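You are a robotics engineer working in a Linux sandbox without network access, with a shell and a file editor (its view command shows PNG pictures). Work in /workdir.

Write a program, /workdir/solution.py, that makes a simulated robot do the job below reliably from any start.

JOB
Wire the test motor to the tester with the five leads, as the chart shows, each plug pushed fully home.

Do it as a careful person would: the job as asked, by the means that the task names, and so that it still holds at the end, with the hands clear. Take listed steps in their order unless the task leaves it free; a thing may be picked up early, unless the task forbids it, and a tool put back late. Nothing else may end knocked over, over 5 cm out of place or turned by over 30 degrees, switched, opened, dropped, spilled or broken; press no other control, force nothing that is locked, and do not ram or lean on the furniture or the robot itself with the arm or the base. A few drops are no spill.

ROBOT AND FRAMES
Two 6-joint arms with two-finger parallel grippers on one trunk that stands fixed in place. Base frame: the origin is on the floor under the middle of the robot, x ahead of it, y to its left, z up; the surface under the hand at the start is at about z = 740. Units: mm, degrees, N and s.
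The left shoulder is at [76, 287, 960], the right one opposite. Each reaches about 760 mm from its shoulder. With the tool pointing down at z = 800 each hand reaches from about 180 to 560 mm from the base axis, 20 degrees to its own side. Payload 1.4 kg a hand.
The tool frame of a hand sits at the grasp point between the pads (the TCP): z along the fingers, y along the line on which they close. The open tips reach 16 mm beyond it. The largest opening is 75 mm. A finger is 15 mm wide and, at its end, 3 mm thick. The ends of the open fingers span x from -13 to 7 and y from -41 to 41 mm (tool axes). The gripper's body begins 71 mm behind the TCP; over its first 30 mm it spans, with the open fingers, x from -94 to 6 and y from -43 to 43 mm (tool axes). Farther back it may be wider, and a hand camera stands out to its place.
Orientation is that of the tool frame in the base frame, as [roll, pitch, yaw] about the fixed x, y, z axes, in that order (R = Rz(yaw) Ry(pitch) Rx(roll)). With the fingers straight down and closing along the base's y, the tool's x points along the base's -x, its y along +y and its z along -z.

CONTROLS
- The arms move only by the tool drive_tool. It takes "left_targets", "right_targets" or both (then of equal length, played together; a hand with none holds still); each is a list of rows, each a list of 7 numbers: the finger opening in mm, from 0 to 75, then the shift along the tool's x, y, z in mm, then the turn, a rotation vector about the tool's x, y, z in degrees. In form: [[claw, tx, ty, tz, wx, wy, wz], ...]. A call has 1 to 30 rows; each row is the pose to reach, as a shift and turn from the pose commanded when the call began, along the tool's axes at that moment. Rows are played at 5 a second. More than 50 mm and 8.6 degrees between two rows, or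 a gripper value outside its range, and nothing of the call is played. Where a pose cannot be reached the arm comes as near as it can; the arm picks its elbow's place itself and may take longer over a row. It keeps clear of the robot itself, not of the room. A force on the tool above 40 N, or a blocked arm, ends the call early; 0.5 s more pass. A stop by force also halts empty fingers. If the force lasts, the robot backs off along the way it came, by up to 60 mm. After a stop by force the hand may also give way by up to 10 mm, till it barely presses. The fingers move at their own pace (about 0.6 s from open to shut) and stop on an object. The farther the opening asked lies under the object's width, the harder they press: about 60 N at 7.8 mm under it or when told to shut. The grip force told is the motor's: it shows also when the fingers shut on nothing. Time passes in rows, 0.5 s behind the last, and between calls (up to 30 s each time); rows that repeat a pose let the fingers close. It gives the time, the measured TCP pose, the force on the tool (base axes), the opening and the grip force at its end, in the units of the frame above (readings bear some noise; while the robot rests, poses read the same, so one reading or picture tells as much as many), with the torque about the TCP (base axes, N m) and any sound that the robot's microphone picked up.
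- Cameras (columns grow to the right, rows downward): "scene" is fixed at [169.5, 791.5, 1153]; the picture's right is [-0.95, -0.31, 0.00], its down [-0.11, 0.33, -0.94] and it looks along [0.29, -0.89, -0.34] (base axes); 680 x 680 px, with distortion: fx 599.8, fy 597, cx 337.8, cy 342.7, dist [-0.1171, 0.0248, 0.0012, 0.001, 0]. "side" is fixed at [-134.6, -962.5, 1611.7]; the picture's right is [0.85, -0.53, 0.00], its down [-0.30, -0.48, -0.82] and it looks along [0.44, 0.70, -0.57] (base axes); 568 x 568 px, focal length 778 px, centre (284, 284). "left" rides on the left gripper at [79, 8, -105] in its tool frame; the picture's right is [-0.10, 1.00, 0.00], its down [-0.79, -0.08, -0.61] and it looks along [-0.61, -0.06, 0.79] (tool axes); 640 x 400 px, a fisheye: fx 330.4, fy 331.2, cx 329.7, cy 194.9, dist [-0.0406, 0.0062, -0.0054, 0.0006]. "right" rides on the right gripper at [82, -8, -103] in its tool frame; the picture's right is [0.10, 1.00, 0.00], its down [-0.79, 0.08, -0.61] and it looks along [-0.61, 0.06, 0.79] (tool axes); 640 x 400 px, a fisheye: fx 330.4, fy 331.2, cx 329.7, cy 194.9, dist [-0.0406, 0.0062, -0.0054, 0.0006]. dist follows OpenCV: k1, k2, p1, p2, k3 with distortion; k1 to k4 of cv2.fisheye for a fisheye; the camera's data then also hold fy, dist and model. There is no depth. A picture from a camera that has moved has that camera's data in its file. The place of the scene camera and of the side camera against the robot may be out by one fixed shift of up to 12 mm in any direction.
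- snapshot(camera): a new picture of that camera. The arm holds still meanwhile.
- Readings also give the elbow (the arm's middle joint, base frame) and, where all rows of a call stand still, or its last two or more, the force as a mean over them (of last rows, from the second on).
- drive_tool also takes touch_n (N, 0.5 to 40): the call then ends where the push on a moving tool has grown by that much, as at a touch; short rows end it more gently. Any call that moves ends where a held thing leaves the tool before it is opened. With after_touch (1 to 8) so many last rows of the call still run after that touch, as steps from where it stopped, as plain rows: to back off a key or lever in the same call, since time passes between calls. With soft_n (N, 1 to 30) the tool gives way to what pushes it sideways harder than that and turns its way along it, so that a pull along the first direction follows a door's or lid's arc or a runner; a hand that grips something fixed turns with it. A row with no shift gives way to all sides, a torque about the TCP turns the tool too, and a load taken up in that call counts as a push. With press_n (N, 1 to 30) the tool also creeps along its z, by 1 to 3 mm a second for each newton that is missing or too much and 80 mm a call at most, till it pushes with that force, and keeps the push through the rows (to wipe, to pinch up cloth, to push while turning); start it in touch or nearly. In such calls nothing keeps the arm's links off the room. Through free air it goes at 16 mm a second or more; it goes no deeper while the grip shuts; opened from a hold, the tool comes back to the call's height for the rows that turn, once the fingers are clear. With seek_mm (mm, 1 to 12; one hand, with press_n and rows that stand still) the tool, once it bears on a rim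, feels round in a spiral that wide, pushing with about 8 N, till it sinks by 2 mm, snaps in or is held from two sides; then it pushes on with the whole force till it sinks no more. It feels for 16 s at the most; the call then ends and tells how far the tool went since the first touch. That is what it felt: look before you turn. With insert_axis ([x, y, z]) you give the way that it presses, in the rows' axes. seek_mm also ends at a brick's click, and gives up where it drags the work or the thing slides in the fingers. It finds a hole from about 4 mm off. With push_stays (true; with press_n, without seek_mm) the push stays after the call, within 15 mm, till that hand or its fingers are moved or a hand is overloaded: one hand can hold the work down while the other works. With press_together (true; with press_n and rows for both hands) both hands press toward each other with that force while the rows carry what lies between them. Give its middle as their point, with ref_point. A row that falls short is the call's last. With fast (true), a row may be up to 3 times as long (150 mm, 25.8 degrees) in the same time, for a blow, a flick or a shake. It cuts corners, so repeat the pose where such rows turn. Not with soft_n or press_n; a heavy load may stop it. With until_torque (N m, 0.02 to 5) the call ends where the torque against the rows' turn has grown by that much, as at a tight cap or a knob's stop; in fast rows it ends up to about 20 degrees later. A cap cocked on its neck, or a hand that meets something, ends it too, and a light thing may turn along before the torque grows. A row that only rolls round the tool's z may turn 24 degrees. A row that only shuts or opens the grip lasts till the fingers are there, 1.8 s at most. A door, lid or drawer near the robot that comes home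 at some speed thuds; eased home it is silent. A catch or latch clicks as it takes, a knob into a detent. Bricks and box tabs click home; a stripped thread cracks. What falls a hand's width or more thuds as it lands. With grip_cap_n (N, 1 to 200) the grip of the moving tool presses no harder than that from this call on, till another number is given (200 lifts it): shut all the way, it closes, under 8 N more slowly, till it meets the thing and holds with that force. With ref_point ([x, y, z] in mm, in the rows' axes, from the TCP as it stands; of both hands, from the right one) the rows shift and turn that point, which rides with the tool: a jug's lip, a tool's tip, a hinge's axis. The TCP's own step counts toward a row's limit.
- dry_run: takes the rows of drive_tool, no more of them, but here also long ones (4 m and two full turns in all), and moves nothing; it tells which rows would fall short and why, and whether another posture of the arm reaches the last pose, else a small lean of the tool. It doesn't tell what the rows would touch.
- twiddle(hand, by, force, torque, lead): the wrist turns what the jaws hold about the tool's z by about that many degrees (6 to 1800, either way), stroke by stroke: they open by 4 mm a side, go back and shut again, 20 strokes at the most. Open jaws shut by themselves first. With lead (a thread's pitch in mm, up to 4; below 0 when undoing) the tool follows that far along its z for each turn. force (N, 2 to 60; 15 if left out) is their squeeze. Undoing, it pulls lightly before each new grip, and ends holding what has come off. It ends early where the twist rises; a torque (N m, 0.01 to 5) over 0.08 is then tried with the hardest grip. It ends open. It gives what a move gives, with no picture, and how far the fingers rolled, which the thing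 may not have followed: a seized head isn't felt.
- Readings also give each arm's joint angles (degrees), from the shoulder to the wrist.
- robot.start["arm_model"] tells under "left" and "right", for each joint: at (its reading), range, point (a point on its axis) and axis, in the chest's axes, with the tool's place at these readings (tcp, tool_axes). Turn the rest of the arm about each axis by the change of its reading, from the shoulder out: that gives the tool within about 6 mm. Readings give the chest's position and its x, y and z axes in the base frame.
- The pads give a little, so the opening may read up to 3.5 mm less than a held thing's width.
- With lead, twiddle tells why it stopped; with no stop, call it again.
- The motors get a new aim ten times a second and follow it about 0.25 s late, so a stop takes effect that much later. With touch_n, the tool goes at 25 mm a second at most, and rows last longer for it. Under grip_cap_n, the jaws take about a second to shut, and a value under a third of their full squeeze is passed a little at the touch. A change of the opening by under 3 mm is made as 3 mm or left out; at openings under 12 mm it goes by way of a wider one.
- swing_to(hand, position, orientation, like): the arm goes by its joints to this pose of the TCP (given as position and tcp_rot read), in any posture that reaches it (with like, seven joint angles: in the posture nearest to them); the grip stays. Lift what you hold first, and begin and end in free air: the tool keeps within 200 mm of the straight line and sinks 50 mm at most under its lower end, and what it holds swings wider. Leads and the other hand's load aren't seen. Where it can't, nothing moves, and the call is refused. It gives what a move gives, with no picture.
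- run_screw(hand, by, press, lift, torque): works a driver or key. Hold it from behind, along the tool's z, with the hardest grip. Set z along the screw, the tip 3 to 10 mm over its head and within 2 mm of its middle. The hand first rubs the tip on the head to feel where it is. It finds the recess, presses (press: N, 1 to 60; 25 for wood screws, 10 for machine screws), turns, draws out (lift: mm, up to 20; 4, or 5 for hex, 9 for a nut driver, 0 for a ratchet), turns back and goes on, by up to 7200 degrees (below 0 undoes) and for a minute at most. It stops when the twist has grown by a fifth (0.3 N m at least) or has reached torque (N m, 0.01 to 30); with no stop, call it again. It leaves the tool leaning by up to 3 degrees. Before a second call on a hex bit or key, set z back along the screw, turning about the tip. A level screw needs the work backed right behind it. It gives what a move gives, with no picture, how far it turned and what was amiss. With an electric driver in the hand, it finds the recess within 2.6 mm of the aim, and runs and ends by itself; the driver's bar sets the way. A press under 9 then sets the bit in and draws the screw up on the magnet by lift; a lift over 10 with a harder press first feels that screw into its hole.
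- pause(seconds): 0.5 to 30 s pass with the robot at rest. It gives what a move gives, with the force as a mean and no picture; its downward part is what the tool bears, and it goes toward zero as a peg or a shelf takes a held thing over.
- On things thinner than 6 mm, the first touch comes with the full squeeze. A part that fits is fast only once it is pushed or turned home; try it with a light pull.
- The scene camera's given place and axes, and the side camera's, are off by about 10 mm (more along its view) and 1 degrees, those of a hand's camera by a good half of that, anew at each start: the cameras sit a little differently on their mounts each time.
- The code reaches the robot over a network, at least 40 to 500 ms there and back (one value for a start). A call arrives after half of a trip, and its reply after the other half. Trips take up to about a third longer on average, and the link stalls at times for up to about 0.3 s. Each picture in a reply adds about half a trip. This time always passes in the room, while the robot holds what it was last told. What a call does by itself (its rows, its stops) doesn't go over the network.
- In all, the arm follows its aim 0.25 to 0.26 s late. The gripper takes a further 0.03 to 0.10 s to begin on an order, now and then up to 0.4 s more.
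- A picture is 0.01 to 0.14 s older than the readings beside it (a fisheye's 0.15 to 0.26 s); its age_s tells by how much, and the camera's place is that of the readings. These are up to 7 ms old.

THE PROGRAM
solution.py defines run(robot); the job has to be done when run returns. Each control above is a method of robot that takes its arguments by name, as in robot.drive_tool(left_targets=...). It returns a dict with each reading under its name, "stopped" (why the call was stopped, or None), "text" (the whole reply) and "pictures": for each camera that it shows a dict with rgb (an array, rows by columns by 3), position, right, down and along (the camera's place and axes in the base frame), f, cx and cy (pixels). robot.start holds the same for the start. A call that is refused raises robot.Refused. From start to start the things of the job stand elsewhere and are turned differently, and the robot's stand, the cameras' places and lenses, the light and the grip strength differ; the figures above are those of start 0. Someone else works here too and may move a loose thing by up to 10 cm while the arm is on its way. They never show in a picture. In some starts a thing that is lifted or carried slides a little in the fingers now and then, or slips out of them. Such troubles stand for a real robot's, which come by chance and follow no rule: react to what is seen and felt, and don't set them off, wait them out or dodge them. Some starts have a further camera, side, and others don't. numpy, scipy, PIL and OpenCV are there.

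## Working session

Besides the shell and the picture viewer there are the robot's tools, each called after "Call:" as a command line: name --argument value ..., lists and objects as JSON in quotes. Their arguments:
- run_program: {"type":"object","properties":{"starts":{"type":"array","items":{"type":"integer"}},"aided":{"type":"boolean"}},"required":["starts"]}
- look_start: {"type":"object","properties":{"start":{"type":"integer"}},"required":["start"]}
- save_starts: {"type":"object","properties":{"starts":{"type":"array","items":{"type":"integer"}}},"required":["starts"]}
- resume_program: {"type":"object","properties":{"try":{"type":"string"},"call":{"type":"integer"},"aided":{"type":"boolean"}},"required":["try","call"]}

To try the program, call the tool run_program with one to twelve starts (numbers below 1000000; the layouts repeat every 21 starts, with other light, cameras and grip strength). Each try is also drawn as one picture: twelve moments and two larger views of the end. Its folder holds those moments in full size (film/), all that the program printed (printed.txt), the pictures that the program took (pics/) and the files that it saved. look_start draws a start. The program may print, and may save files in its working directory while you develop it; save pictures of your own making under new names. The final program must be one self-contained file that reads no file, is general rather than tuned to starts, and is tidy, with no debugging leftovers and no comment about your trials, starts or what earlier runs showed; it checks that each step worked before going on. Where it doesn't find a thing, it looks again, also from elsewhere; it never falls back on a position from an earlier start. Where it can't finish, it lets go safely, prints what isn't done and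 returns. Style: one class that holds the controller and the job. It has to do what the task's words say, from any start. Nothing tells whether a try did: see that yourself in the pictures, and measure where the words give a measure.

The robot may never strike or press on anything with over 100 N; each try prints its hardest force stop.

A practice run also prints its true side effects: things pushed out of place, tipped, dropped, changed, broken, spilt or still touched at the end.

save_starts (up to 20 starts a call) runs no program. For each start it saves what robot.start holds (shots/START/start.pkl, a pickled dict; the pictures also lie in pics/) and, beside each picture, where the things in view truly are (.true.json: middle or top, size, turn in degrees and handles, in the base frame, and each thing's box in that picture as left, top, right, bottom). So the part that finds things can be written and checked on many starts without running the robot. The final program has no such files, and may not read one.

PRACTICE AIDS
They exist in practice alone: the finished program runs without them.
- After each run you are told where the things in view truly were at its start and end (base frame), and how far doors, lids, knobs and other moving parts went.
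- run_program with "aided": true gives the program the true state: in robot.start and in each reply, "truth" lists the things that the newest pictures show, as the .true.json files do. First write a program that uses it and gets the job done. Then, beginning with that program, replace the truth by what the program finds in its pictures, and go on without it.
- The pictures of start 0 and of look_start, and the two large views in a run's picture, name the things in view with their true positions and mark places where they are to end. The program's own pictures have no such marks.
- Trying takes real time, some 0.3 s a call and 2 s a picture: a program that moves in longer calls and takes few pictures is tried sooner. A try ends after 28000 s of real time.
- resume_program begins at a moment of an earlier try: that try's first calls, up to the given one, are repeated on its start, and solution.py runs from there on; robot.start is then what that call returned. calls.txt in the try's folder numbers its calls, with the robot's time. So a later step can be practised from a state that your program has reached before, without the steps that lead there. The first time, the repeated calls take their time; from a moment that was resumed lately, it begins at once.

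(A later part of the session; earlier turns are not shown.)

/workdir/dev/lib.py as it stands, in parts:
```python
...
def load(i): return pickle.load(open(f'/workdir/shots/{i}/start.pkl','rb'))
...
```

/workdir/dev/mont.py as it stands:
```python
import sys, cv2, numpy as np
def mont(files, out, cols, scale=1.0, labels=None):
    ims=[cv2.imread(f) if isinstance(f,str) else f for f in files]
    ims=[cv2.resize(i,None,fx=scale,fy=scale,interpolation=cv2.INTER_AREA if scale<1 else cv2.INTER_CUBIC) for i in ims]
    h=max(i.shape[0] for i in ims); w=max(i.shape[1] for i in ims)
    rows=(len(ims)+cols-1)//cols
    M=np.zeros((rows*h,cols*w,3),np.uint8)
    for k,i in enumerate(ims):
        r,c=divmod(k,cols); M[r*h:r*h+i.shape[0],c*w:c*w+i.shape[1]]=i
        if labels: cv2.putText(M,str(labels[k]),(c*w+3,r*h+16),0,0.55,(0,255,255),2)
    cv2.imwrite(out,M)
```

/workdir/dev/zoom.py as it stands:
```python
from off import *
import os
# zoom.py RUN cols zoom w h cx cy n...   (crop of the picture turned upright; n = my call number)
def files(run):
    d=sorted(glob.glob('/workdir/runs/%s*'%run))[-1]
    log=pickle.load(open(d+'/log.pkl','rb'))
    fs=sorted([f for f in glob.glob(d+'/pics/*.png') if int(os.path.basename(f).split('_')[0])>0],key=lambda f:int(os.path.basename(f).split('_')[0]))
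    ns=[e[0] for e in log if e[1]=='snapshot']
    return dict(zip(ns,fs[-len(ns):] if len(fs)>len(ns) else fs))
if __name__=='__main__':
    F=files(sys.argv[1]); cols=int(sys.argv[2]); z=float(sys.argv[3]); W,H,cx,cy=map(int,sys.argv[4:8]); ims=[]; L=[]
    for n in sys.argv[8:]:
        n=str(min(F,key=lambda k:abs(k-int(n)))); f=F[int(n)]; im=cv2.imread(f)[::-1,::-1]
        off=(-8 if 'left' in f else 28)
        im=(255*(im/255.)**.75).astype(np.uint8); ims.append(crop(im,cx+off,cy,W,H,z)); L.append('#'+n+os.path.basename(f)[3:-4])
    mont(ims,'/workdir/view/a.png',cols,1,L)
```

```bash
cd /workdir; sed -n 1020,1100p solution.py; sed -n 1405,1781p solution.py
```

```text
        panel, side = ("tester", 1) if hand == "left" else ("motor", -1)
        return self.tool(side * yaw, tilt), self.panels[panel][1] + np.multiply(offset, [1, side, 1])

    def find_panels(self):
        """Find both rows of sockets roughly; returns the pictures that showed them."""
        shown = []
        for x, y in ((300, 0), (300, 110), (300, -110), (370, 0), (260, 50)):
            places = {"left": (x, y + 130, 925.0), "right": (x, y - 190, 925.0)}
            order = self.HANDS if y >= 0 else self.HANDS[::-1]
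            views = {hand: self.visit(hand, (self.tool(0, 45), np.array(places[hand])), 0) for hand in order}
            for panel, hand in zip(self.PANELS * 2, self.HANDS + self.HANDS[::-1]):
                pose = panel not in self.panels and self.find_panel(views[hand], panel)
                if pose:
                    self.panels[panel] = pose
                    self.sight(views[hand], [panel], 20, 3)
            shown += views.values()
            if len(self.panels) == 2:
                return shown
        raise Unfinished("the sockets of the tester and the motor were not found")

    def sight_across(self, view, panel):
        """Find the rings of the panel that the other arm has measured; the arms may still disagree on its depth."""
        R, p = self.panels[panel]
        for depth in (0, 12, -12, 24, -24, 36, -36):
            self.panels[panel] = R, p + [depth, 0, 0]
            self.sight(view, [panel], 24, 5)
            if (panel, 0) in view.marks:
                break
        self.panels[panel] = R, p

    def measure_panels(self, aside):
        """Find the panels, calibrate the arms on their rings and copy their labels; aside shifts the viewpoints."""
        self.panels, self.labels, self.wording = {}, {}, defaultdict(list)
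        views = self.find_panels()
        for offset, yaw, tilt, reach in (((-75, 0, 110), 0, 30, 30), ((-140, 0, 160), 0, 20, 18),
                                         ((-120, 130, 70), -35, 38, 18), ((-50, 0, 62), 0, 50, 14)):
            for hand, panel in zip(self.HANDS, self.PANELS):
                views.append(self.visit(hand, self.viewpoint(hand, np.add(offset, [0, aside, 0]), yaw, tilt), 75))
                self.sight(views[-1], [panel], reach, 3)
            self.calibrate_arms(views)
        for view in views:
            self.sight_across(view, self.PANELS[view.hand == "left"])
        self.calibrate_arms(views)
        for view in views:
            self.sight(view, self.PANELS, 8, 3)
        self.calibrate_arms(views)
        for view in views[::-1]:
            panel = self.PANELS[self.HANDS.index(view.hand)]
            if sum(key[0] == panel for key in view.marks) >= 3:
                self.copy_labels(view, panel)

    def survey(self):
        """Calibrate the hands' cameras, then measure the panels till all labels are known and match the chart."""
        for hand in self.HANDS:
            view = self.view(hand, self.robot.start["pictures"][hand])
            self.balance(view)
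            self.calibrate_mount(view)
        for aside in (0, 30, -30):
            self.measure_panels(aside)
            if len(self.labels) == 10 and self.study_chart():
                return
            for hand in self.HANDS:
                self.park(hand)
        raise Unfinished("the sockets' labels and the chart could not be read")

    def study_chart(self):
        """Read the chart, with the fingers open and shut so that they hide none of it; tells whether it is clear."""
        evidence = {panel: np.zeros((5, 5)) for panel in self.PANELS}
        for (offset, yaw, tilt), hand in itertools.product(self.CHART_VIEWS, self.HANDS):
            views = [self.visit(hand, self.viewpoint(hand, offset, yaw, tilt), 75)]
            self.grip(hand, 0)
            for panel, match in self.chart_matches(views + [self.look(hand)]):
                evidence[panel] += match
            orders, margins = zip(*map(self.paired, evidence.values()))
            if min(margins) > 0.25:
                break
        self.chart = {colour: tuple(zip(self.PANELS, pair)) for colour, pair in zip(self.COLOURS, zip(*orders))}
        return min(margins) > 0.05

    # ------------------------------------------------------------------ finding and taking plugs

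        return hand

    # ------------------------------------------------------------------ plugging in

    def new_task(self, hand, colour, key, held):
        """A plug on its way into a socket; bias is the hand's error as seen, lead what its commands have to add."""
        known = [place for place in self.biases if place[0] == hand]
        nearest = min(known, key=lambda place: np.linalg.norm(self.socket(*place[1]) - self.socket(*key)), default=None)
        bias = self.biases.get(nearest, np.zeros(6))
        return SimpleNamespace(hand=hand, colour=colour, key=key, held=held, bias=bias, lead=np.zeros(6))

    def tool_pose(self, task):
        return self.shifted(self.pose(task.hand), task.bias)

    def tip(self, task):
        """The held plug's tip from its socket's mouth, in the panel's axes."""
        R, p = self.compose(self.tool_pose(task), task.held)
        return (p + (self.HALF + self.PIN) * R[:, 0] - self.socket(*task.key)) @ self.panels[task.key[0]][0]

    def sight_panel(self, task, reach):
        """Take a picture and let the panel's marks correct where the hand is thought to be."""
        view = self.look(task.hand)
        view.tool = self.tool_pose(task)
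        if any(self.locate(view, task.key[0], wider, task.held) for wider in (reach, 20)):
            self.locate(view, task.key[0], 5, task.held)
            task.bias = self.biases[task.hand, task.key] = self.twist(self.pose(task.hand), view.tool)
        return view

    def sight_plug(self, task, reach):
        """Measure hand and plug before the socket; tells whether the plug is held well, with no lead over its pin."""
        view = self.sight_panel(task, reach)
        plug = self.compose(view.tool, task.held)
        sides = [self.covers(view, task.colour, plug, (15, 31), span, (-8, 10)) for span in ((14, 30), (-30, -14))]
        draped = np.min(sides, axis=0).max() > 0.04 and self.failures[task.key] % 3 < 2
        return not draped and self.follow_plug(view, task)

    def aim_turns(self, task, offset):
        pose = self.at_socket(task.key, task.held, offset)
        return self.turns_to(task.hand, self.shifted(pose, task.lead - task.bias))

    def run_up(self, task, offset):
        """Come up to the socket with each joint turning one way only, so that friction acts alike every time."""
        turns = self.aim_turns(task, offset)
        run = turns - self.aim_turns(task, offset - [15, 0, 0])
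        drag, run = np.sign(run) * self.FRICTION, np.sign(run) * np.maximum(np.abs(run), 1)
        back = self.moved(task.hand, turns - run - drag)
        forth = [self.moved(task.hand, turns - run * share + drag) for share in (0.8, 0.6, 0.4, 0.2, 0, 0, 0)]
        self.drive(task.hand, self.line(self.aim[task.hand], back, 12) + [back] * 2 + forth)

    def press(self, task, side, stages, step, hold=1):
        """Push the plug through stages of (depth, force), commanding as much more as the force bends the joints."""
        hand, rows = task.hand, [self.aim[task.hand]]
        drag = np.sign(self.aim_turns(task, [-3, *side]) - self.aim_turns(task, [-18, *side])) * self.FRICTION
        for depth, force in stages:
            turns, push = self.aim_turns(task, [depth, *side]), force * self.panels[task.key[0]][0][:, 0]
            (R, _), jacobian = self.chain(hand, self.joints(hand) + turns)
            lever = R @ (task.held[1] + (self.HALF + self.PIN) * task.held[0][:, 0])
            torques = np.degrees(jacobian[:3]).T @ push + jacobian[3:].T @ np.cross(lever, push)
            rows += self.line(rows[-1], self.moved(hand, turns + drag + torques / self.STIFFNESS), step)
        self.drive(hand, rows[1:] + rows[-1:] * hold)
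        return self.tip(task)

    def relax(self, hand):
        """Take the load off the arm, leaving the hand where it is."""
        if np.linalg.norm(self.aim[hand][1] - self.reading(hand)[1]) > 1:
            self.glide(hand, self.reading(hand), 30)

    def line_up(self, task, offset):
        """Bring the pin's tip to an offset from the socket by sight; tells whether the plug is still held well."""
        depth = 0
        for gain, leeway in zip((0.7, 0.6, 0.5, 0.4, 0.4, 0.4, 0.4), (1, 1, 1, 1.2, 1.4, 1.7, np.inf)):
            self.run_up(task, offset)
            if not self.sight_plug(task, 8):
                return False
            before, depth = depth, self.tip(task)[0]
            if np.linalg.norm((self.tip(task) - offset) / [4, 0.8, 1.1]) < leeway:
                return True
            if max(before, depth) < offset[0] - 2.3 and depth < before + 1:
                self.correct_hold(task, depth)
                task.lead, depth = np.zeros(6), 0
            else:
                task.lead += gain * self.twist(self.tool_pose(task), self.at_socket(task.key, task.held, offset))

    def correct_hold(self, task, depth):
        """The pin has met the panel while it was seen at another depth: move the plug along the line of sight."""
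        ray = task.held[1] - self.mount[task.hand][1]
        task.held = task.held[0], task.held[1] - ray * (depth - 0.5) / (ray @ task.held[0][:, 0])

    def find_hole(self, task):
        """Line the pin up by sight and feel for the hole; tells whether the pin went in."""
        probes = list(self.PROBES)
        for _ in range(len(probes) + 1):
            offset = np.array([-3, *probes[0]]) + [0, 0, 0.7]
            if not self.line_up(task, offset):
                return False
            touch = self.press(task, offset[1:], ((3, 1), (6, 3.5)), 5.5)[0]
            depth = self.press(task, offset[1:], ((8, 5), (12, 8)), 8, 2)[0] if 1 < touch < 12 else touch
            if depth > 7 and depth - touch > 4.5 or self.snapped:
                return True
            self.relax(task.hand)
            if touch > 12:
                break
            if depth - touch < 2.5 and abs(touch - 0.5) > 3.5:
                self.correct_hold(task, touch)
            else:
                probes.append(probes.pop(0))
        return False

    def push_home(self, task, forces):
        """One firm push along the line that the pin has taken."""
        tip = self.tip(task)
        self.press(task, tip[1:] + [0, 1], [(min(tip[0] + force / 4, 22), force) for force in forces], 45, 3)
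        self.relax(task.hand)

    def seat_gap(self, view, colour, home):
        """How far a plug in a socket stands off its home, from where its colour ends: (gap, how well it shows)."""
        R = home[0]
        score, plug = self.search_plug(view, colour, home, np.arange(-16, 3.1, 0.5), (-0.7, 0, 0.7), [0])
        for droop in (9, 15):
            axes = self.frame(0, droop)
            hanging = self.compose(home, (axes, [self.HALF, 0, 0] - 27 * axes[:, 0]))
            likeness = self.search_plug(view, colour, hanging, range(-4, 3), range(-4, 5), [0], yaws=(-8, 0, 8))[0]
            if likeness > score + 0.03:
                return self.HANGING, likeness
        eye, steps = R.T @ (self.camera(view)[1] - plug[1]), np.arange(-6, 6.01, 0.1)
        rim = [[(self.HALF + step, 6.3 * np.cos(angle), 6.3 * np.sin(angle)) for step in steps]
               for angle in np.arctan2(eye[2], eye[1]) + np.radians([-30, -15, 0, 15, 30])]
        profile = self.sample(view.rgb, self.project(view, rim @ R.T + plug[1])).mean(axis=0) @ self.COLOURS[colour][3]
        end = steps[np.argmax(profile < (profile[:25].mean() + profile[-30:].mean()) / 2)]
        return (home[1] - plug[1]) @ R[:, 0] - end - 0.3, score

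    def seated_plug(self, task):
        """Stand back from a socket and measure the gap between its plug and the panel; None if no plug is in it."""
        hand, R, mouth = task.hand, self.panels[task.key[0]][0], self.socket(*task.key)
        task.held, best = None, (None, 0.47)
        for tilt, back, above in ((20, 38, 45), (30, 30, 50), (self.TILT, 25, 45), (12, 55, 55)):
            tool = self.tool(self.heading((R, mouth)), tilt)
            pose = tool, mouth + R @ [-back, 0, above] - tool @ self.FINGERTIP
            if self.margin(hand, pose) < 5:
                continue
            if np.linalg.norm(self.pose(hand)[1] - pose[1]) > 75 or self.pose(hand)[1][2] > pose[1][2] - 25:
                self.travel(hand, pose)
            self.ease(hand, self.shifted(pose, -task.bias * [1, 1, 1, 0, 0, 0]), 14)
            view = self.sight_panel(task, 10)
            gap, score = self.seat_gap(view, task.colour, (R, mouth - self.HALF * R[:, 0]))
            if len(view.marks) >= 3 and score > best[1] and gap > -2.5:
                best = gap, score
            if best[1] > 0.62 or len(view.marks) >= 3 and score < 0.25:
                break
        return best[0]

    def secure(self, task):
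        """See that a socket's plug is fully home, and if not take hold again and push; tells whether it is home."""
        for attempt in range(4):
            gap = self.seated_plug(task)
            if gap is None:
                self.filled.pop(task.key, None)
                return False
            self.filled[task.key] = task.colour
            if gap < 0.8 + 0.35 * attempt or attempt == 3:
                return gap < 1.9
            self.realign(task.hand)
            task.lead = np.zeros(6)
            for rise in (17, 17, np.interp(gap, (7, self.HANGING), (-1, -10))):
                pose = self.at_socket(task.key, self.ready(), (self.PIN - gap, 0, rise))
                self.ease(task.hand, self.shifted(pose, -task.bias), 6)
            self.grip(task.hand, self.SHUT)
            if self.holding(task.hand):
                plug = self.compose(self.at_socket(task.key, self.ready(), (self.PIN - gap, 0, 0)), self.ready())
                task.held = self.straightened(self.compose(self.inverse(self.tool_pose(task)), plug))
                jammed = attempt == 2 and gap > 1.9 and self.redone[task.key] < 2
                if (gap > 10 or jammed) and self.pull_out(task):
                    return False
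                self.push_home(task, (2, 4, 8, 12, 16, 20, 24, 24 + 2 * attempt))
            self.grip(task.hand, 26)

    def pull_out(self, task):
        """Draw a held plug that will not go home out of its socket and lay it down; tells whether it came out."""
        self.redone[task.key] += 1
        for force in (6, 8, 10, 12, 15, 19, 24):
            if self.tip(task)[0] > 5:
                self.press(task, self.tip(task)[1:], [(8, -force)], 12, 3)
                self.relax(task.hand)
        self.withdraw(task)
        if self.tip(task)[0] > 0:
            return False
        del self.filled[task.key]
        R = self.panels[task.key[0]][0]
        spot = R, self.socket(*task.key) + R @ [-80, 0, self.LYING_Z - self.SOCKET_Z]
        self.lay_down(task.hand, task.held, spot, self.grasp(0, self.TILT, along=self.BEHIND))
        return True

    def insert(self, task):
        """Carry a held plug to its socket and push it in; tells whether it went in."""
        if not self.travel(task.hand, self.at_socket(task.key, task.held, (-25, 0, 3)), task.held):
            return False
        self.realign(task.hand)
        self.snapped = False
        if self.sight_plug(task, 12) and self.find_hole(task):
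            self.push_home(task, (12, 16, 20, 24))
            if self.snapped or self.tip(task)[0] > 7:
                return True
        self.withdraw(task)
        return self.tip(task)[0] > 5

    def withdraw(self, task):
        R, p = self.pose(task.hand)
        self.ease(task.hand, (R, p - [28 + max(self.tip(task)[0], -28), 0, 0]))

    # ------------------------------------------------------------------ the job

    def other(self, hand):
        return self.HANDS[hand == "left"]

    def destination(self, colour, plug, plugs):
        """The socket for a plug: of a lead's two loose ends, the one on the tester's side goes to the tester."""
        keys = self.vacant(colour)
        sides = [other[1][1] for name, other, _ in plugs if name == colour and other is not plug]
        divide = sides[0] if sides else np.mean([self.socket(*key)[1] for key in keys])
        return max(keys, key=lambda key: np.sign(plug[1][1] - divide) * self.socket(*key)[1])

    def inside(self, plug):
        """Whether a plug lies within the span of the sockets."""
        return self.socket("motor", 4)[1] - 40 < plug[1][1] < self.socket("tester", 0)[1] + 40

    def urgency(self, job):
        """Sorting key: first the plugs that could slip under the stand, get covered by leads, or fall off the top."""
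        x, depth = job.plug[1][0], self.front() - job.plug[1][0]
        troubles = job.quality < self.LIKELY, self.failures[job.key] // 3, job.key in self.deferred, job.crowded
        if x < self.stand_edge + 45:
            return troubles, 0, x
        if self.inside(job.plug):
            return troubles, 2 if job.blocked else 1, depth
        return troubles, 3 if depth > self.BRINK else 4, depth

    def jobs(self, plugs):
        """What is to be done with each loose plug, the most urgent first."""
        jobs = [SimpleNamespace(colour=colour, plug=plug, quality=quality, key=self.destination(colour, plug, plugs),
                                others=[other for _, other, seen in plugs if other is not plug and seen > self.LIKELY])
                for colour, plug, quality in plugs]
        for job in jobs:
            job.blocked = any(self.in_front(other, job.key) for other in job.others)
            grasp = self.grasp(0, self.TILT, along=self.BEHIND)
            job.crowded = self.crowding(job.colour, self.grasp_pose(job.plug, grasp), grasp.gap) > 30
            job.rivals = [other.key for other in jobs if other is not job and self.inside(other.plug)]
            job.buries = (self.front() - job.plug[1][0] > 70 and self.rounds < 3
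                          and any(self.in_front(other, job.key, 70, 70) for other in job.others))
        return sorted((job for job in jobs if self.failures[job.key] < 5 * self.rounds and not job.buries),
                      key=self.urgency)

    def plan(self, job):
        """Where to take a plug: straight to its socket if that can be done well, else to a better place."""
        direct = self.direct_plan(job.colour, job.plug, job.key)
        in_the_way = (job.blocked and not self.shifted_ends[job.key]
                      and any(self.in_front(job.plug, key) for key in job.rivals))
        if direct and (direct.cost < 14 and not in_the_way or job.key in self.shifted_last):
            return direct
        shift = self.shift_plan(job)
        return shift if shift and (not direct or shift.cost < direct.cost - 5 + 12 * in_the_way) else direct

    def work_on(self, job):
        """Plug one end in, or else move it to where that can be done next; returns the hand that was used, or None."""
        hand, colour, key = None, job.colour, job.key
        self.sightings[colour] = [(self.SURE - 0.1, plug) for _, plug in self.sightings[colour] if plug is not job.plug]
        if self.stuck[key] >= 2:
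            self.scan("left", thorough=True)
            self.stuck[key], hand = 0, self.tug(colour, job.plug)
            if hand:
                return hand
        self.stuck[key] += 1
        for _ in range(4):
            plan = self.plan(job)
            if not plan:
                break
            hand, grasp = plan.hand, plan.grasp
            plug = self.hover_over(hand, self.grasp_pose(job.plug, grasp), grasp.gap) and self.spot_plug(hand, job)
            if not plug:
                break
            pose, change, job.plug = self.grasp_pose(plug, grasp), self.twist(job.plug, plug), plug
            feasible = self.margin(hand, pose) > 1 and self.clearance([pose], grasp.gap)[0] > -4
            if not feasible or np.linalg.norm(change[:3]) > 18 or abs(change[5]) > 12:
                continue
            if self.carry(job, plan):
                return hand
            self.setbacks[hand, key] += 1
            self.missed.append(pose)
            break
        self.failures[key] += 1
        return hand

    def carry(self, job, plan):
        """Take the plug under the hand and bring it where the plan says; tells whether it got there."""
        hand, grasp = plan.hand, plan.grasp
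        held = self.take(hand, job.plug, grasp, job.overlaid)
        self.shifted_last.discard(job.key)
        if not held:
            return False
        view = self.look(hand)
        snagged = self.snagged(view, job.colour)
        if snagged and self.snags[job.key] < 3 * self.rounds:
            self.snags[job.key] += 1
            self.deferred |= {job.key} if any(map(self.vacant, snagged)) else set()
            self.lay_down(hand, held, self.spot_aside(job, plan), grasp)
            return False
        self.stuck[job.key] = 0
        if plan.spot:
            arrived = self.travel(hand, self.hover(self.grasp_pose(plan.spot, grasp), grasp.gap), held)
            self.lay_down(hand, held, plan.spot if arrived else job.plug, grasp)
            self.shifted_last.add(job.key)
            self.shifted_ends[job.key] += 1
            return arrived and self.shifted_ends[job.key] <= 4
        task = self.new_task(hand, job.colour, job.key, self.straightened(held))
        if self.follow_plug(view, task, True) and self.insert(task):
            self.relax(hand)
            self.grip(hand, 26)
            self.filled[job.key] = job.colour
            self.secure(task)
        elif self.state[hand + "_finger_gap"] > self.SHUT + 2:
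            ahead = self.compose(self.inverse(self.straightened(held)), task.held)[1][0]
            self.misjudged[hand, job.key] = np.clip(0.7 * self.misjudged[hand, job.key] + 0.6 * (ahead - 1.5), -5, 5)
            self.lay_down(hand, held, job.plug, grasp)
        return job.key in self.filled

    def inspect(self):
        """Look at every socket, and push home any plug that has come loose; returns the sockets that are not done."""
        undone = []
        for key, colour in sorted(((key, colour) for colour, keys in self.chart.items() for key in keys),
                                  key=lambda entry: self.socket(*entry[0])[1]):
            hand = max(self.HANDS, key=lambda hand: self.socket_margin(hand, key))
            self.park(self.other(hand))
            self.opening[hand] = 26
            if not self.secure(self.new_task(hand, colour, key, None)):
                undone.append(key)
        self.park(hand)
        return undone

    def wire(self, hand="left"):
        """Plug in one end after another; returns the sockets that are not done."""
        for _ in range(70):
            used = None
            if len(self.filled) < 10:
                used = next(filter(None, map(self.work_on, self.jobs(self.scan(hand)))), None)
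                hand = used or hand
            if not used:
                undone, self.rounds = self.inspect(), self.rounds + 1
                if not undone or self.rounds > 5:
                    return undone
                for colour in filter(self.vacant, self.chart):
                    seen = [plug for name, plug, quality in self.scan(hand, thorough=True)
                            if name == colour and quality > self.SURE]
                    self.tug(colour, seen[0] if len(seen) == len(self.vacant(colour)) == 1 else None)
                self.sightings = {}
        return self.inspect()

    def leave(self, hand):
        """Set down whatever a hand still holds, and take it clear of the work."""
        if self.panels and self.state[hand + "_finger_gap"] > self.opening[hand] + 3:
            R, p = self.pose(hand)
            self.travel(hand, (R, np.array([min(p[0], self.front() - 80), p[1], self.TABLE + 18])))
            self.grip(hand, 44)
        self.park(hand)

    def perform(self):
        """Do the job, and say what is left undone."""
        try:
            self.survey()
            for panel, index in self.wire():
                print(f"Not done: socket {index + 1} from the left on the {panel} has no plug fully home.")
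        except Unfinished as trouble:
            print(f"Not done: no lead is plugged in, as {trouble}.")
        finally:
            for hand in self.HANDS:
                self.leave(hand)


def run(robot):
    Wiring(robot).perform()
```

```bash
cd /workdir; sed -n 226,412p solution.py; sed -n 1200,1210p solution.py; sed -n 1272,1325p solution.py; cat runs/054_start405/pics/917_right.json; cat dev/rerun.py | head -60; cat dev/lib.py | head -50
```

```text
    def sample(image, pixels, outside=0.0):
        grid = pixels.reshape(-1, pixels.shape[-2], 2).astype(np.float32)
        values = cv2.remap(image, grid, None, cv2.INTER_LINEAR, borderValue=[outside] * 4)
        return values.reshape(pixels.shape[:-1] + image.shape[2:])

    def balance(self, view):
        """Set a camera's colour gains so that the bench, found first by place and then by hue, shows its own colour."""

        def gains(colours):
            seen = np.median(colours, axis=0)
            return np.float32(self.BENCH_RGB / seen * seen.sum() / self.BENCH_RGB.sum())

        ahead = itertools.product(range(290, 421, 5), range(-300, 301, 5), [self.TABLE])
        pixels = self.project(view, np.array(list(ahead)))
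        rough = gains(self.sample(view.rgb, pixels)[self.sample(self.past_hand(view), pixels) > 0.99])
        hue, saturation, value = cv2.split(cv2.cvtColor(view.rgb * rough, cv2.COLOR_RGB2HSV))
        bench = (hue > 70) & (hue < 170) & (saturation > 0.12) & (value > 60) & (value < 220)
        self.gain[view.hand] = gains(view.rgb[bench])
        view.rgb *= self.gain[view.hand]

    def mask(self, rgb, colour):
        low, high, least, _ = self.COLOURS[colour]
        hue, saturation, value = cv2.split(cv2.cvtColor(rgb, cv2.COLOR_RGB2HSV))
        found = ((hue - low) % 360 < high - low) & (saturation > least) & (value * saturation > 17)
        return found.astype(np.float32)

    def edges(self, image, pixels, normals, reach):
        """Along each normal: where the image falls (or its colour changes) most steeply, and by how much per pixel."""
        steps = np.arange(-reach - 1.5, reach + 1.6, 0.5)
        profile = self.sample(image, pixels[:, None] + normals[:, None] * steps[:, None], np.nan)
        fall = np.nan_to_num(profile[:, :-2] - profile[:, 2:])
        fall = fall if image.ndim == 2 else np.linalg.norm(fall, axis=2)
        steps = steps[1:-1]
        liking = np.exp(-0.5 * (steps / (reach + 0.5)) ** 2)
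        peak = 2 + np.argmax((fall * liking)[:, 2:-2], axis=1)
        window = peak[:, None] + np.arange(-2, 3)
        near = np.take_along_axis(fall, window, axis=1)
        weight = np.maximum(near - 0.6 * near[:, 2:3], 0) + 1e-9
        return (weight * steps[window]).sum(axis=1) / weight.sum(axis=1), near[:, 2]

    def fit(self, view, outline, sigma, reaches):
        """Adjust a model until its outline lies on the picture's edges.

        outline(x) gives a function from parameters to 3D points, and per point: a point just
        outside the outline, a step along it, the image to search and the least fall that counts.
        Returns the parameters and which points found their edge."""
        x = np.zeros(len(sigma))
        for reach in reaches:
            place, beyond, along, image, least = outline(x)
            points = place(x)
            pixels = self.project(view, points)
            normals = self.unit(self.project(view, points + along) - pixels)[:, ::-1] * [1, -1]
            normals *= np.sign(np.sum((self.project(view, beyond) - pixels) * normals, axis=1))[:, None]
            shift, fall = self.edges(image, pixels, normals, reach)
            seen = fall > (least(pixels + normals * shift[:, None], normals) if callable(least) else least)
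            slopes = np.array([np.sum((self.project(view, place(x + 0.01 * s * e)) - pixels) * normals, axis=1)
                               for s, e in zip(sigma, np.eye(len(x)))]).T * 100
            step = np.zeros(len(x))
            for _ in range(6):
                miss = shift - slopes @ step
                weight = seen / (1 + (miss / (0.3 * reach)) ** 2)
                step = np.linalg.solve((slopes.T * weight) @ slopes + np.eye(len(x)),
                                       (slopes.T * weight) @ shift - x / sigma)
            x = x + step * sigma
        return x, seen & (np.abs(miss) < 1.0)

    # ------------------------------------------------------------------ fingers

    def calibrate_mount(self, view):
        """Correct the camera's place on the hand from the outline of the open fingers."""
        R, p = view.tool
        lines = [((6.5, 3, 14), (6.5, 8, -13), (0, 1, 0)), ((6.5, 8, -13), (6.5, 17, -35), (0, 1, 0)),
                 ((-6.3, 0, 14), (-35, 0, -19), (0, -1, 0)), ((6.5, 0.5, 16), (6.5, 2.5, 16), (0, 0, 1))]
        points, beyond, along = [], [], []
        for side in (1, -1):
            for (a, b, out), count in zip(lines, (14, 10, 18, 5)):
                line = np.linspace(a, b, count) + [0, view.gap / 2, 0]
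                points.append(line * [1, side, 1])
                beyond.append((line + out) * [1, side, 1])
                along.append(np.tile(np.subtract(b, a) * [1, side, 1] * 0.02, (count, 1)))
        points, beyond, along = (np.vstack(v) @ R.T for v in (points, beyond, along))
        Rc = self.camera(view)[0]
        span = np.arange(-16, 16.1, 1.0)
        shifts = np.stack(np.meshgrid(span, span, span[::4]), axis=-1).reshape(-1, 1, 3) @ Rc.T
        outward = beyond - points
        contrast = [self.sample(view.grey, self.project(view, p + shifts + points + outward * s)) for s in (1, -1)]
        start = p + shifts[np.argmax(np.clip(contrast[0] - contrast[1], -0.2, 0.5).sum(axis=1)), 0]
        x, found = self.fit(view, lambda x: (lambda y: start + y + points, start + x + beyond, along, -view.grey, 0.05),
                            np.full(3, 5.0), (4, 3, 2, 2))
        if found.mean() > 0.55:
            self.mount[view.hand] = self.mount[view.hand][0], self.mount[view.hand][1] - R.T @ (start + x - p)

    # ------------------------------------------------------------------ plugs

    def silhouette(self, eye):
        """Edges of a plug's body as seen from eye, in the plug's axes: points, points beyond them, steps along them."""
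        facing = np.arctan2(eye[2], eye[1])
        limb = np.arccos(self.RADIUS / max(np.hypot(eye[1], eye[2]), self.RADIUS + 0.1))
        rows = []
        for angle in (facing - limb, facing + limb):
            radial = np.array([0, np.cos(angle), np.sin(angle)])
            rows += [([s, 0, 0] + self.RADIUS * radial, radial, [0.3, 0, 0]) for s in np.linspace(-14, 14, 12)]
        for sign in (-1, 1):
            end_seen = sign * eye[0] > self.HALF
            for angle in np.radians(np.arange(5, 360, 10)):
                radial = np.array([0, np.cos(facing + angle), np.sin(facing + angle)])
                near_side = np.cos(angle) > np.cos(limb)
                if near_side != end_seen or (end_seen and abs(self.unit(eye)[0]) > 0.8):
                    outward = radial + [sign * (not near_side or not end_seen), 0, 0]
                    rows.append(([sign * self.HALF, 0, 0] + (self.RADIUS - 0.2) * radial, outward,
                                 [0, -0.3 * radial[2], 0.3 * radial[1]]))
        points, outward, along = (np.array(v, float) for v in zip(*rows))
        return points, points + 0.3 * outward, along

    def tint(self, view, colour):
        """An image that is high where a colour shows, in light and in shade."""
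        return np.log(view.rgb + 15) @ np.array(self.COLOURS[colour][3], np.float32)

    def fit_plug(self, view, colour, plug, sigma, reaches=(3, 2, 2)):
        """Refine a plug's pose (x towards the pin, origin amid the body); sigma is for xyz, pitch and yaw.

        Returns the pose and the share of its edges that were found."""
        image = np.dstack([np.log(view.rgb + 15), 2 * self.tint(view, colour)])

        def posed(x):
            return plug[0] @ self.frame(x[4], x[3]), plug[1] + plug[0] @ x[:3]

        def outline(x):
            R, p = posed(x)
            points, beyond, along = self.silhouette(R.T @ (self.camera(view)[1] - p))
            return lambda y: points @ posed(y)[0].T + posed(y)[1], beyond @ R.T + p, along @ R.T, image, 0.07

        x, found = self.fit(view, outline, np.array(sigma, float), reaches)
        return posed(x), found.mean()

    def search_plug(self, view, colour, plug, along, across, up, pitches=(0,), yaws=(0,)):
        """Of the poses around a plug's, the one whose edges show best with its colour inside: (score, pose)."""
        image = np.dstack([np.log(view.rgb + 15), self.tint(view, colour)])
        places = plug[1] + np.array(list(itertools.product(along, across, up))) @ plug[0].T
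        options = []
        for pitch, yaw in itertools.product(pitches, yaws):
            R = plug[0] @ self.frame(yaw, pitch)
            points, beyond, step = self.silhouette(R.T @ (self.camera(view)[1] - plug[1]))
            middle, outer, further = (self.project(view, v @ R.T + plug[1]) for v in (points, beyond, points + step))
            normals = self.unit(further - middle)[:, ::-1] * [1, -1]
            normals *= 1.5 * np.sign(np.sum((outer - middle) * normals, axis=1, keepdims=True))
            pixels = self.project(view, places[:, None] + points @ R.T)
            inside, outside = (self.sample(image, pixels + side * normals, np.nan) for side in (-1, 1))
            fall = np.nan_to_num(inside - outside)
            contrast = np.minimum(np.linalg.norm(fall[..., :3], axis=2), 0.4)
            score = (contrast + 2 * np.clip(fall[..., 3], -0.2, 0.2)).mean(axis=1)
            options.append((score.max(), (R, places[score.argmax()])))
        return max(options, key=lambda option: option[0])

    def cable_lead(self, view, colour, plug):
        """How much more of a lead's colour shows behind a plug than before it, in square millimetres."""
        R, p = plug
        eye = self.camera(view)[1]
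        right = self.unit(np.cross(p - eye, R[:, 0]))
        down = self.unit(np.cross(p - eye, right))
        disc = np.array([a * right + b * down for a in range(-9, 10) for b in range(-9, 10) if np.hypot(a, b) < 9.5])
        mask = self.mask(view.rgb, colour)
        body = self.project(view, self.silhouette(R.T @ (eye - p))[0] * [1.08, 1.15, 1.15] @ R.T + p)
        cv2.fillConvexPoly(mask, cv2.convexHull(body.round().astype(np.int32)), 0)
        behind, before = (self.sample(mask, self.project(view, p + s * R[:, 0] + disc)).sum() for s in (-31, 31))
        return behind - before

    def likeness(self, view, mask, R, p):
        """How well plugs at the poses R[i], p[i] match a colour mask; 1 is perfect."""
        eye = self.unit(self.camera(view)[1] - p)
        axis = R[..., 0]
        across = self.unit(np.cross(eye, axis))
        stretch = np.abs(np.sum(eye * axis, axis=-1, keepdims=True))
        stretch = np.minimum(stretch / np.sqrt(1.0001 - stretch ** 2), 5) * self.RADIUS

        def share(spots, push=0):
            points = np.stack([p + axis * (s + push * stretch) + across * w for s, w in spots], axis=-2)
            return self.sample(mask, self.project(view, points)).mean(axis=-1)

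        body = share([(s, w) for s in (-13, -7, 0, 7, 13) for w in (-4, 0, 4)])
        flanks = share([(s, w) for s in (-12, -4, 4, 12) for w in (-10, 10)])
        ahead = share([(s, w) for s in (19, 23, 28) for w in (-3, 0, 3)], 1)
        tail = share([(-18, 0), (-21, 0), (-24, 0)], -0.7)
        shoulders = share([(s, w) for s in (-20, -24) for w in (-6.5, 6.5)], -0.7)
        return 0.75 * body + 0.25 * tail - 0.7 * flanks - 0.5 * ahead - 0.25 * shoulders

    def lying_plugs(self, view, colour):
        return R, middle + self.misjudged[hand, job.key] * self.unit(R[:, 0] * [1, 1, 0])

    def covers(self, view, colour, pose, *box):
        """For each of the other leads, the share that it covers in the picture of a box given in a pose's axes."""
        zone = self.showing(view, [np.array(list(itertools.product(*box))) @ pose[0].T + pose[1]])
        zone *= cv2.erode(self.past_hand(view), np.ones((7, 7)))
        masks = [cv2.morphologyEx(self.mask(view.rgb, other), cv2.MORPH_OPEN, np.ones((3, 3)))
                 for other in self.COLOURS if other != colour]
        return np.sum(masks * zone, axis=(1, 2)) / max(zone.sum(), 1)

    def approach(self, hand, pose):

    def close_on_plug(self, hand, grasp):
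        """Shut the fingers. A hand that leans sideways sinks halfway through, so that its higher finger gets a hold."""
        if grasp.roll:
            self.grip(hand, grasp.gap - 8)
            self.ease(hand, self.raised(self.pose(hand), -0.2 * abs(grasp.roll)))
        self.grip(hand, 2 * self.HALF - 6 if grasp.endwise else self.SHUT)

    def straightened(self, held):
        """A plug's pose in the tool frame once the pads have centred it."""
        axis = self.unit(held[0][:, 0] * [1, 0, 1])
        return np.c_[axis, [0, 1, 0], np.cross(axis, [0, 1, 0])], held[1] * [1, 0, 1]

    def follow_plug(self, view, task, refine=False):
        """Measure the held plug anew if it has slid; tells whether it still sits well enough for its socket."""
        colour, plug = task.colour, self.compose(view.tool, task.held)
        if refine:
            plug = self.search_plug(view, colour, plug, range(-7, 8), (-0.7, 0, 0.7), [0])[1]
            plug = self.fit_plug(view, colour, plug, (2.5, 0.7, 0.6, 0.6, 1.5))[0]
        stayed = self.search_plug(view, colour, plug, [0], (-0.4, 0, 0.4), (-0.4, 0, 0.4))[0]
        slid, other = self.search_plug(view, colour, plug, (-6, 0, 6), (-0.7, 0, 0.7), np.arange(-9, 9.1, 0.6),
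                                       range(-2, 21, 2))
        if slid > stayed + (0.07 if self.failures[task.key] % 3 < 2 else 0.12):
            plug = self.fit_plug(view, colour, other, (3, 0.7, 1.5, 2, 1.5))[0]
        task.held = self.compose(self.inverse(view.tool), plug)
        R, p = self.compose(self.inverse(self.ready()), task.held)
        room = self.clearance([self.at_socket(task.key, task.held, (self.PIN, 0, 0))], 12)[0]
        return self.holding(task.hand) and slid > 0.33 and abs(self.turned(R)[1]) < 5.5 and p[2] > -4.3 and room > -1

    def snagged(self, view, colour):
        """The other leads that run through the slot between the fingers, in front of the held plug."""
        (R, p), half, snagged = view.tool, view.gap / 2, []
        slot, tips = (self.showing(view, [np.array(list(itertools.product(*box))) @ R.T + p]) > 0
                      for box in (((2, 6), (-half, half), (-10, 5)), ((6, 8), (-half - 6, half + 6), (8, 18))))
        for other in set(self.COLOURS) - {colour}:
            mask = cv2.morphologyEx(np.uint8(self.mask(2 * view.rgb, other)), cv2.MORPH_OPEN, np.ones((3, 3)))
            count, blobs = cv2.connectedComponents(mask)
            if np.any(np.minimum(*(np.bincount(blobs[zone], minlength=count)[1:] for zone in (slot, tips))) > 6):
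                snagged.append(other)
        return snagged

    def holding(self, hand, endwise=False):
        width = 2 * (self.HALF if endwise else self.RADIUS)
        return width - 4 < self.state[hand + "_finger_gap"] < width + 12 * endwise

    def lay_down(self, hand, held, spot, grasp):
        pose = self.grasp_pose(spot, grasp)
        self.travel(hand, self.hover(pose, grasp.gap), held)
        self.ease(hand, self.raised(pose, 6), 6)
        self.touch_down(hand, pose)
        self.opening[hand] = max(grasp.gap, 26)
        self.ease(hand, self.raised(self.pose(hand), 3))
        self.ease(hand, self.hover(pose, grasp.gap))

{"position": [340.0, -282.4, 827.4], "right": [-0.039, 0.9944, -0.0982], "down": [0.1411, 0.1027, 0.9847], "along": [0.9892, 0.0245, -0.1443], "f": 330.4, "cx": 329.7, "cy": 194.9, "fy": 331.2, "dist": [-0.0406, 0.0062, -0.0054, 0.0006], "model": "fisheye", "age_s": 0.207}"""Replay a run's own solution.py offline against its log; stop before call N+1 and hand back the stack's locals."""
from off import *
from zoom import files
import os, types, copy
class Halt(BaseException): pass
def rerun(run,N,src=None,hook=None):
    d=sorted(glob.glob('/workdir/runs/%s*'%run))[-1]; s=int(d.split('start')[-1].split('_')[0])
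    log={e[0]:e for e in pickle.load(open(d+'/log.pkl','rb'))}; F=files(run)
    m=types.ModuleType('sol'); exec(compile(open(src or d+'/solution.py').read(),'sol','exec'),m.__dict__)
    ck=pickle.load(open(d+'/ck.pkl','rb')); n0=max(n for n in ck if n<=N)
    m.Wiring.note=lambda *a,**k:None
    class R:
        Refused=ZeroDivisionError; n=n0
        def __getattr__(s,name):
            def call(**k):
                if s.n==N:
                    f=sys._getframe(); st=[]
                    while f: st.append((f.f_code.co_name,dict(f.f_locals))); f=f.f_back
                    e=Halt(); e.stack=st; raise e
                s.n+=1; e=log[s.n]; assert e[1]==name,(s.n,e[1],name)
                r=dict(e[3])
                if 'refused' in r: raise ZeroDivisionError
                if name=='snapshot': r['pictures']={k['camera']:pic(F[s.n][:-4])}
                return r
            return call
    dd,extra=pickle.loads(ck[n0]); w=m.Wiring.__new__(m.Wiring); w.__dict__.update(dd); w.robot=R()
    if hook: hook(w)
    try: w.wire(**extra)
    except Halt as e: return w,e.stack,d
def checkpoint(run,N):
    w,stack,d=rerun(run,N)
    extra={}
    for name,l in stack:
        for k in ('task','offset','hand','colour','key','held'):
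            if k in l and k not in extra: extra[k]=l[k]
    dd={k:v for k,v in w.__dict__.items() if k not in('robot',) and not callable(v)}
    dd['state']={k:v for k,v in dd['state'].items() if k!='pictures'}
    os.makedirs('/workdir/cks',exist_ok=True); pickle.dump((dd,extra),open('/workdir/cks/%s_%d.pkl'%(run,N),'wb'))
    return w,extra
if __name__=='__main__':
    for n in sys.argv[2:]:
        w,extra=checkpoint(sys.argv[1],int(n)); print(n,list(extra),w.tip(extra['task']) if 'task' in extra else '')
import numpy as np, cv2, pickle, json, glob
from scipy.spatial.transform import Rotation as Rot
def rpy(a): return Rot.from_euler('xyz',a,degrees=True).as_matrix()
def rv(v): return Rot.from_rotvec(v,degrees=True).as_matrix()
def load(i): return pickle.load(open(f'/workdir/shots/{i}/start.pkl','rb'))
def camR(p):
    R=np.array([p['right'],p['down'],p['along']],float).T
    u,_,vt=np.linalg.svd(R); return u@vt
def Kof(p): return np.array([[p['f'],0,p['cx']],[0,p.get('fy',p['f']),p['cy']],[0,0,1.]])
def proj(p,X,R=None,t=None):
    R=camR(p) if R is None else R; t=np.array(p['position']) if t is None else t
    Y=(np.atleast_2d(X)-t)@R
    if p.get('model')=='fisheye':
        r=np.hypot(Y[:,0],Y[:,1])+1e-12; th=np.arctan2(r,Y[:,2]); k=p['dist']
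        d=th*(1+k[0]*th**2+k[1]*th**4+k[2]*th**6+k[3]*th**8)
        return np.c_[p['cx']+p['f']*d*Y[:,0]/r,p['cy']+p['fy']*d*Y[:,1]/r]
    return cv2.projectPoints(Y,np.zeros(3),np.zeros(3),Kof(p),np.array(p.get('dist',[0]*5),float))[0][:,0]
def rays(p,uv):
    uv=np.atleast_2d(np.array(uv,float))
    if p.get('model')=='fisheye':
        x=(uv[:,0]-p['cx'])/p['f']; y=(uv[:,1]-p['cy'])/p['fy']; d=np.hypot(x,y)+1e-12; th=d.copy(); k=p['dist']
        for _ in range(10): th=d/(1+k[0]*th**2+k[1]*th**4+k[2]*th**6+k[3]*th**8)
        return np.c_[np.sin(th)*x/d,np.sin(th)*y/d,np.cos(th)]
    q=cv2.undistortPoints(uv[:,None],Kof(p),np.array(p.get('dist',[0]*5),float))[:,0]
    q=np.c_[q,np.ones(len(q))]; return q/np.linalg.norm(q,axis=1)[:,None]
def fk(m,q):
    R=np.eye(3); t=np.zeros(3); pts=[]
    for a,at,pt,ax in zip(q,m['at'],m['point'],m['axis']):
        pt=np.array(pt); pts.append(R@pt+t+[0,0,960])
        if not any(ax): continue
        Rj=rv(np.array(ax)/np.linalg.norm(ax)*(a-at)); t=t+R@(pt-Rj@pt); R=R@Rj
    return R@np.array(m['tool_axes']).T, R@np.array(m['tcp'])+t+[0,0,960], pts
def ik(m,R,p,q0=None):
    from scipy.optimize import least_squares
    idx=[0,1,3,4,5,6]; rg=np.array(m['range'])[idx]
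    q0=np.array(m['at'] if q0 is None else q0,float)
    def f(x):
        q=np.zeros(7); q[idx]=x; Rq,pq,_=fk(m,q)
        return np.r_[pq-p,200*Rot.from_matrix(Rq@R.T).as_rotvec()]
    r=least_squares(f,np.clip(q0[idx],rg[:,0]+.1,rg[:,1]-.1),bounds=(rg[:,0],rg[:,1]))
    q=np.zeros(7); q[idx]=r.x; return q,np.linalg.norm(r.fun)
def toolR(yaw,tilt,roll=0):
    return rv([0,0,yaw])@rv([roll,0,0])@rv([0,-tilt,0])@np.diag([-1.,1,-1])
def pic(path):
    p=json.load(open(path+'.json')); p['rgb']=cv2.imread(path+'.png')[:,:,::-1].copy(); return p
def crop(img,x,y,w,h,z):
    M=np.array([[z,0,-(x-w/2)*z],[0,z,-(y-h/2)*z]],float)
    return cv2.warpAffine(img,M,(int(w*z),int(h*z)),flags=cv2.INTER_CUBIC)
```

```bash
cd /workdir/dev; python3 - <<'EOF'
from off import *
import os,json,glob
fs=sorted([f for f in glob.glob('/workdir/runs/054_start405/pics/*.png') if 'right' in f or 'left' in f],key=lambda f:int(os.path.basename(f).split('_')[0]))
num=lambda f:int(os.path.basename(f).split('_')[0])
sel=[]
for f in fs:
    j=json.load(open(f[:-4]+'.json')); p=np.array(j['position']); a=np.array(j['along'])
    if num(f)>600 and p[0]>310 and p[2]<845 and a[0]>.95 and p[1]<-200: sel.append(f)
print(len(sel),[num(f) for f in sel])
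sel=sel[:48]
mont([cv2.imread(f)[::-1,::-1][130:310,200:420].copy() for f in sel],'/workdir/view/b.png',8,0.85,[str(num(f)) for f in sel])
EOF
```

```text
73 [640, 642, 909, 911, 913, 915, 917, 953, 955, 1015, 1017, 1019, 1076, 1078, 1080, 1082, 1315, 1317, 1319, 1321, 1323, 1325, 1327, 1420, 1422, 1424, 1426, 1428, 1430, 1572, 1574, 1576, 1578, 1580, 1617, 1670, 1672, 1677, 1766, 1768, 1959, 1961, 1963, 1965, 1967, 1969, 1971, 1973, 2098, 2101, 2106, 2108, 2110, 2112, 2117, 2119, 2124, 2148, 2150, 2152, 2154, 2156, 2158, 2160, 2162, 2167, 2489, 2491, 2611, 2613, 2615, 2617, 2619]
```

View /workdir/view/b.png

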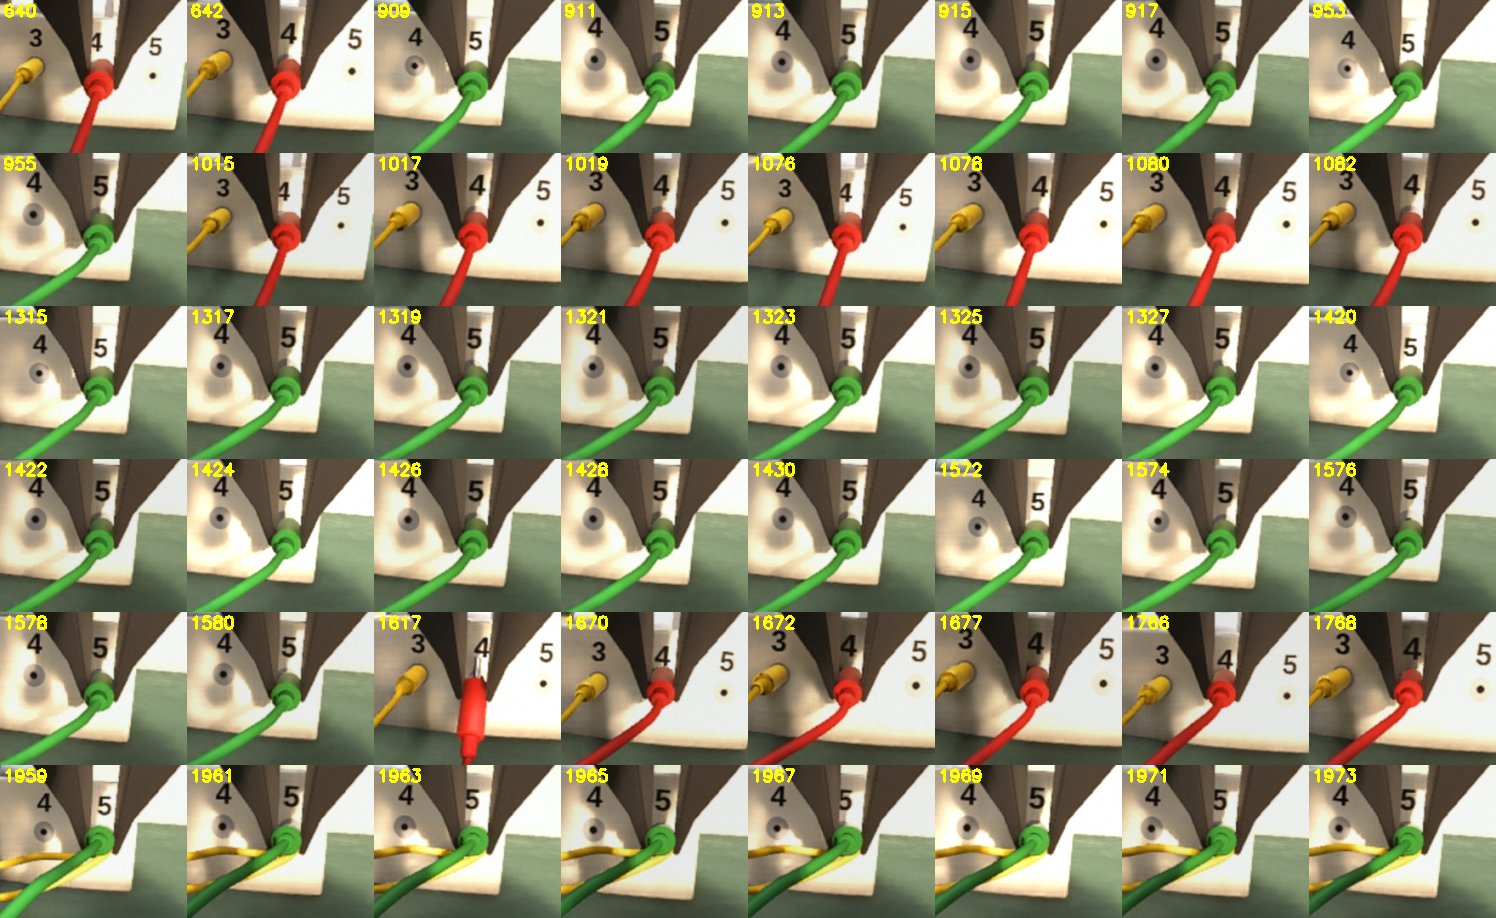

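Call:
save_starts --starts '[405]'

```text
shots/405: start.pkl, pics/000_scene.true.json, pics/000_right.true.json, pics/000_left.true.json, pics/000_side.true.json
```

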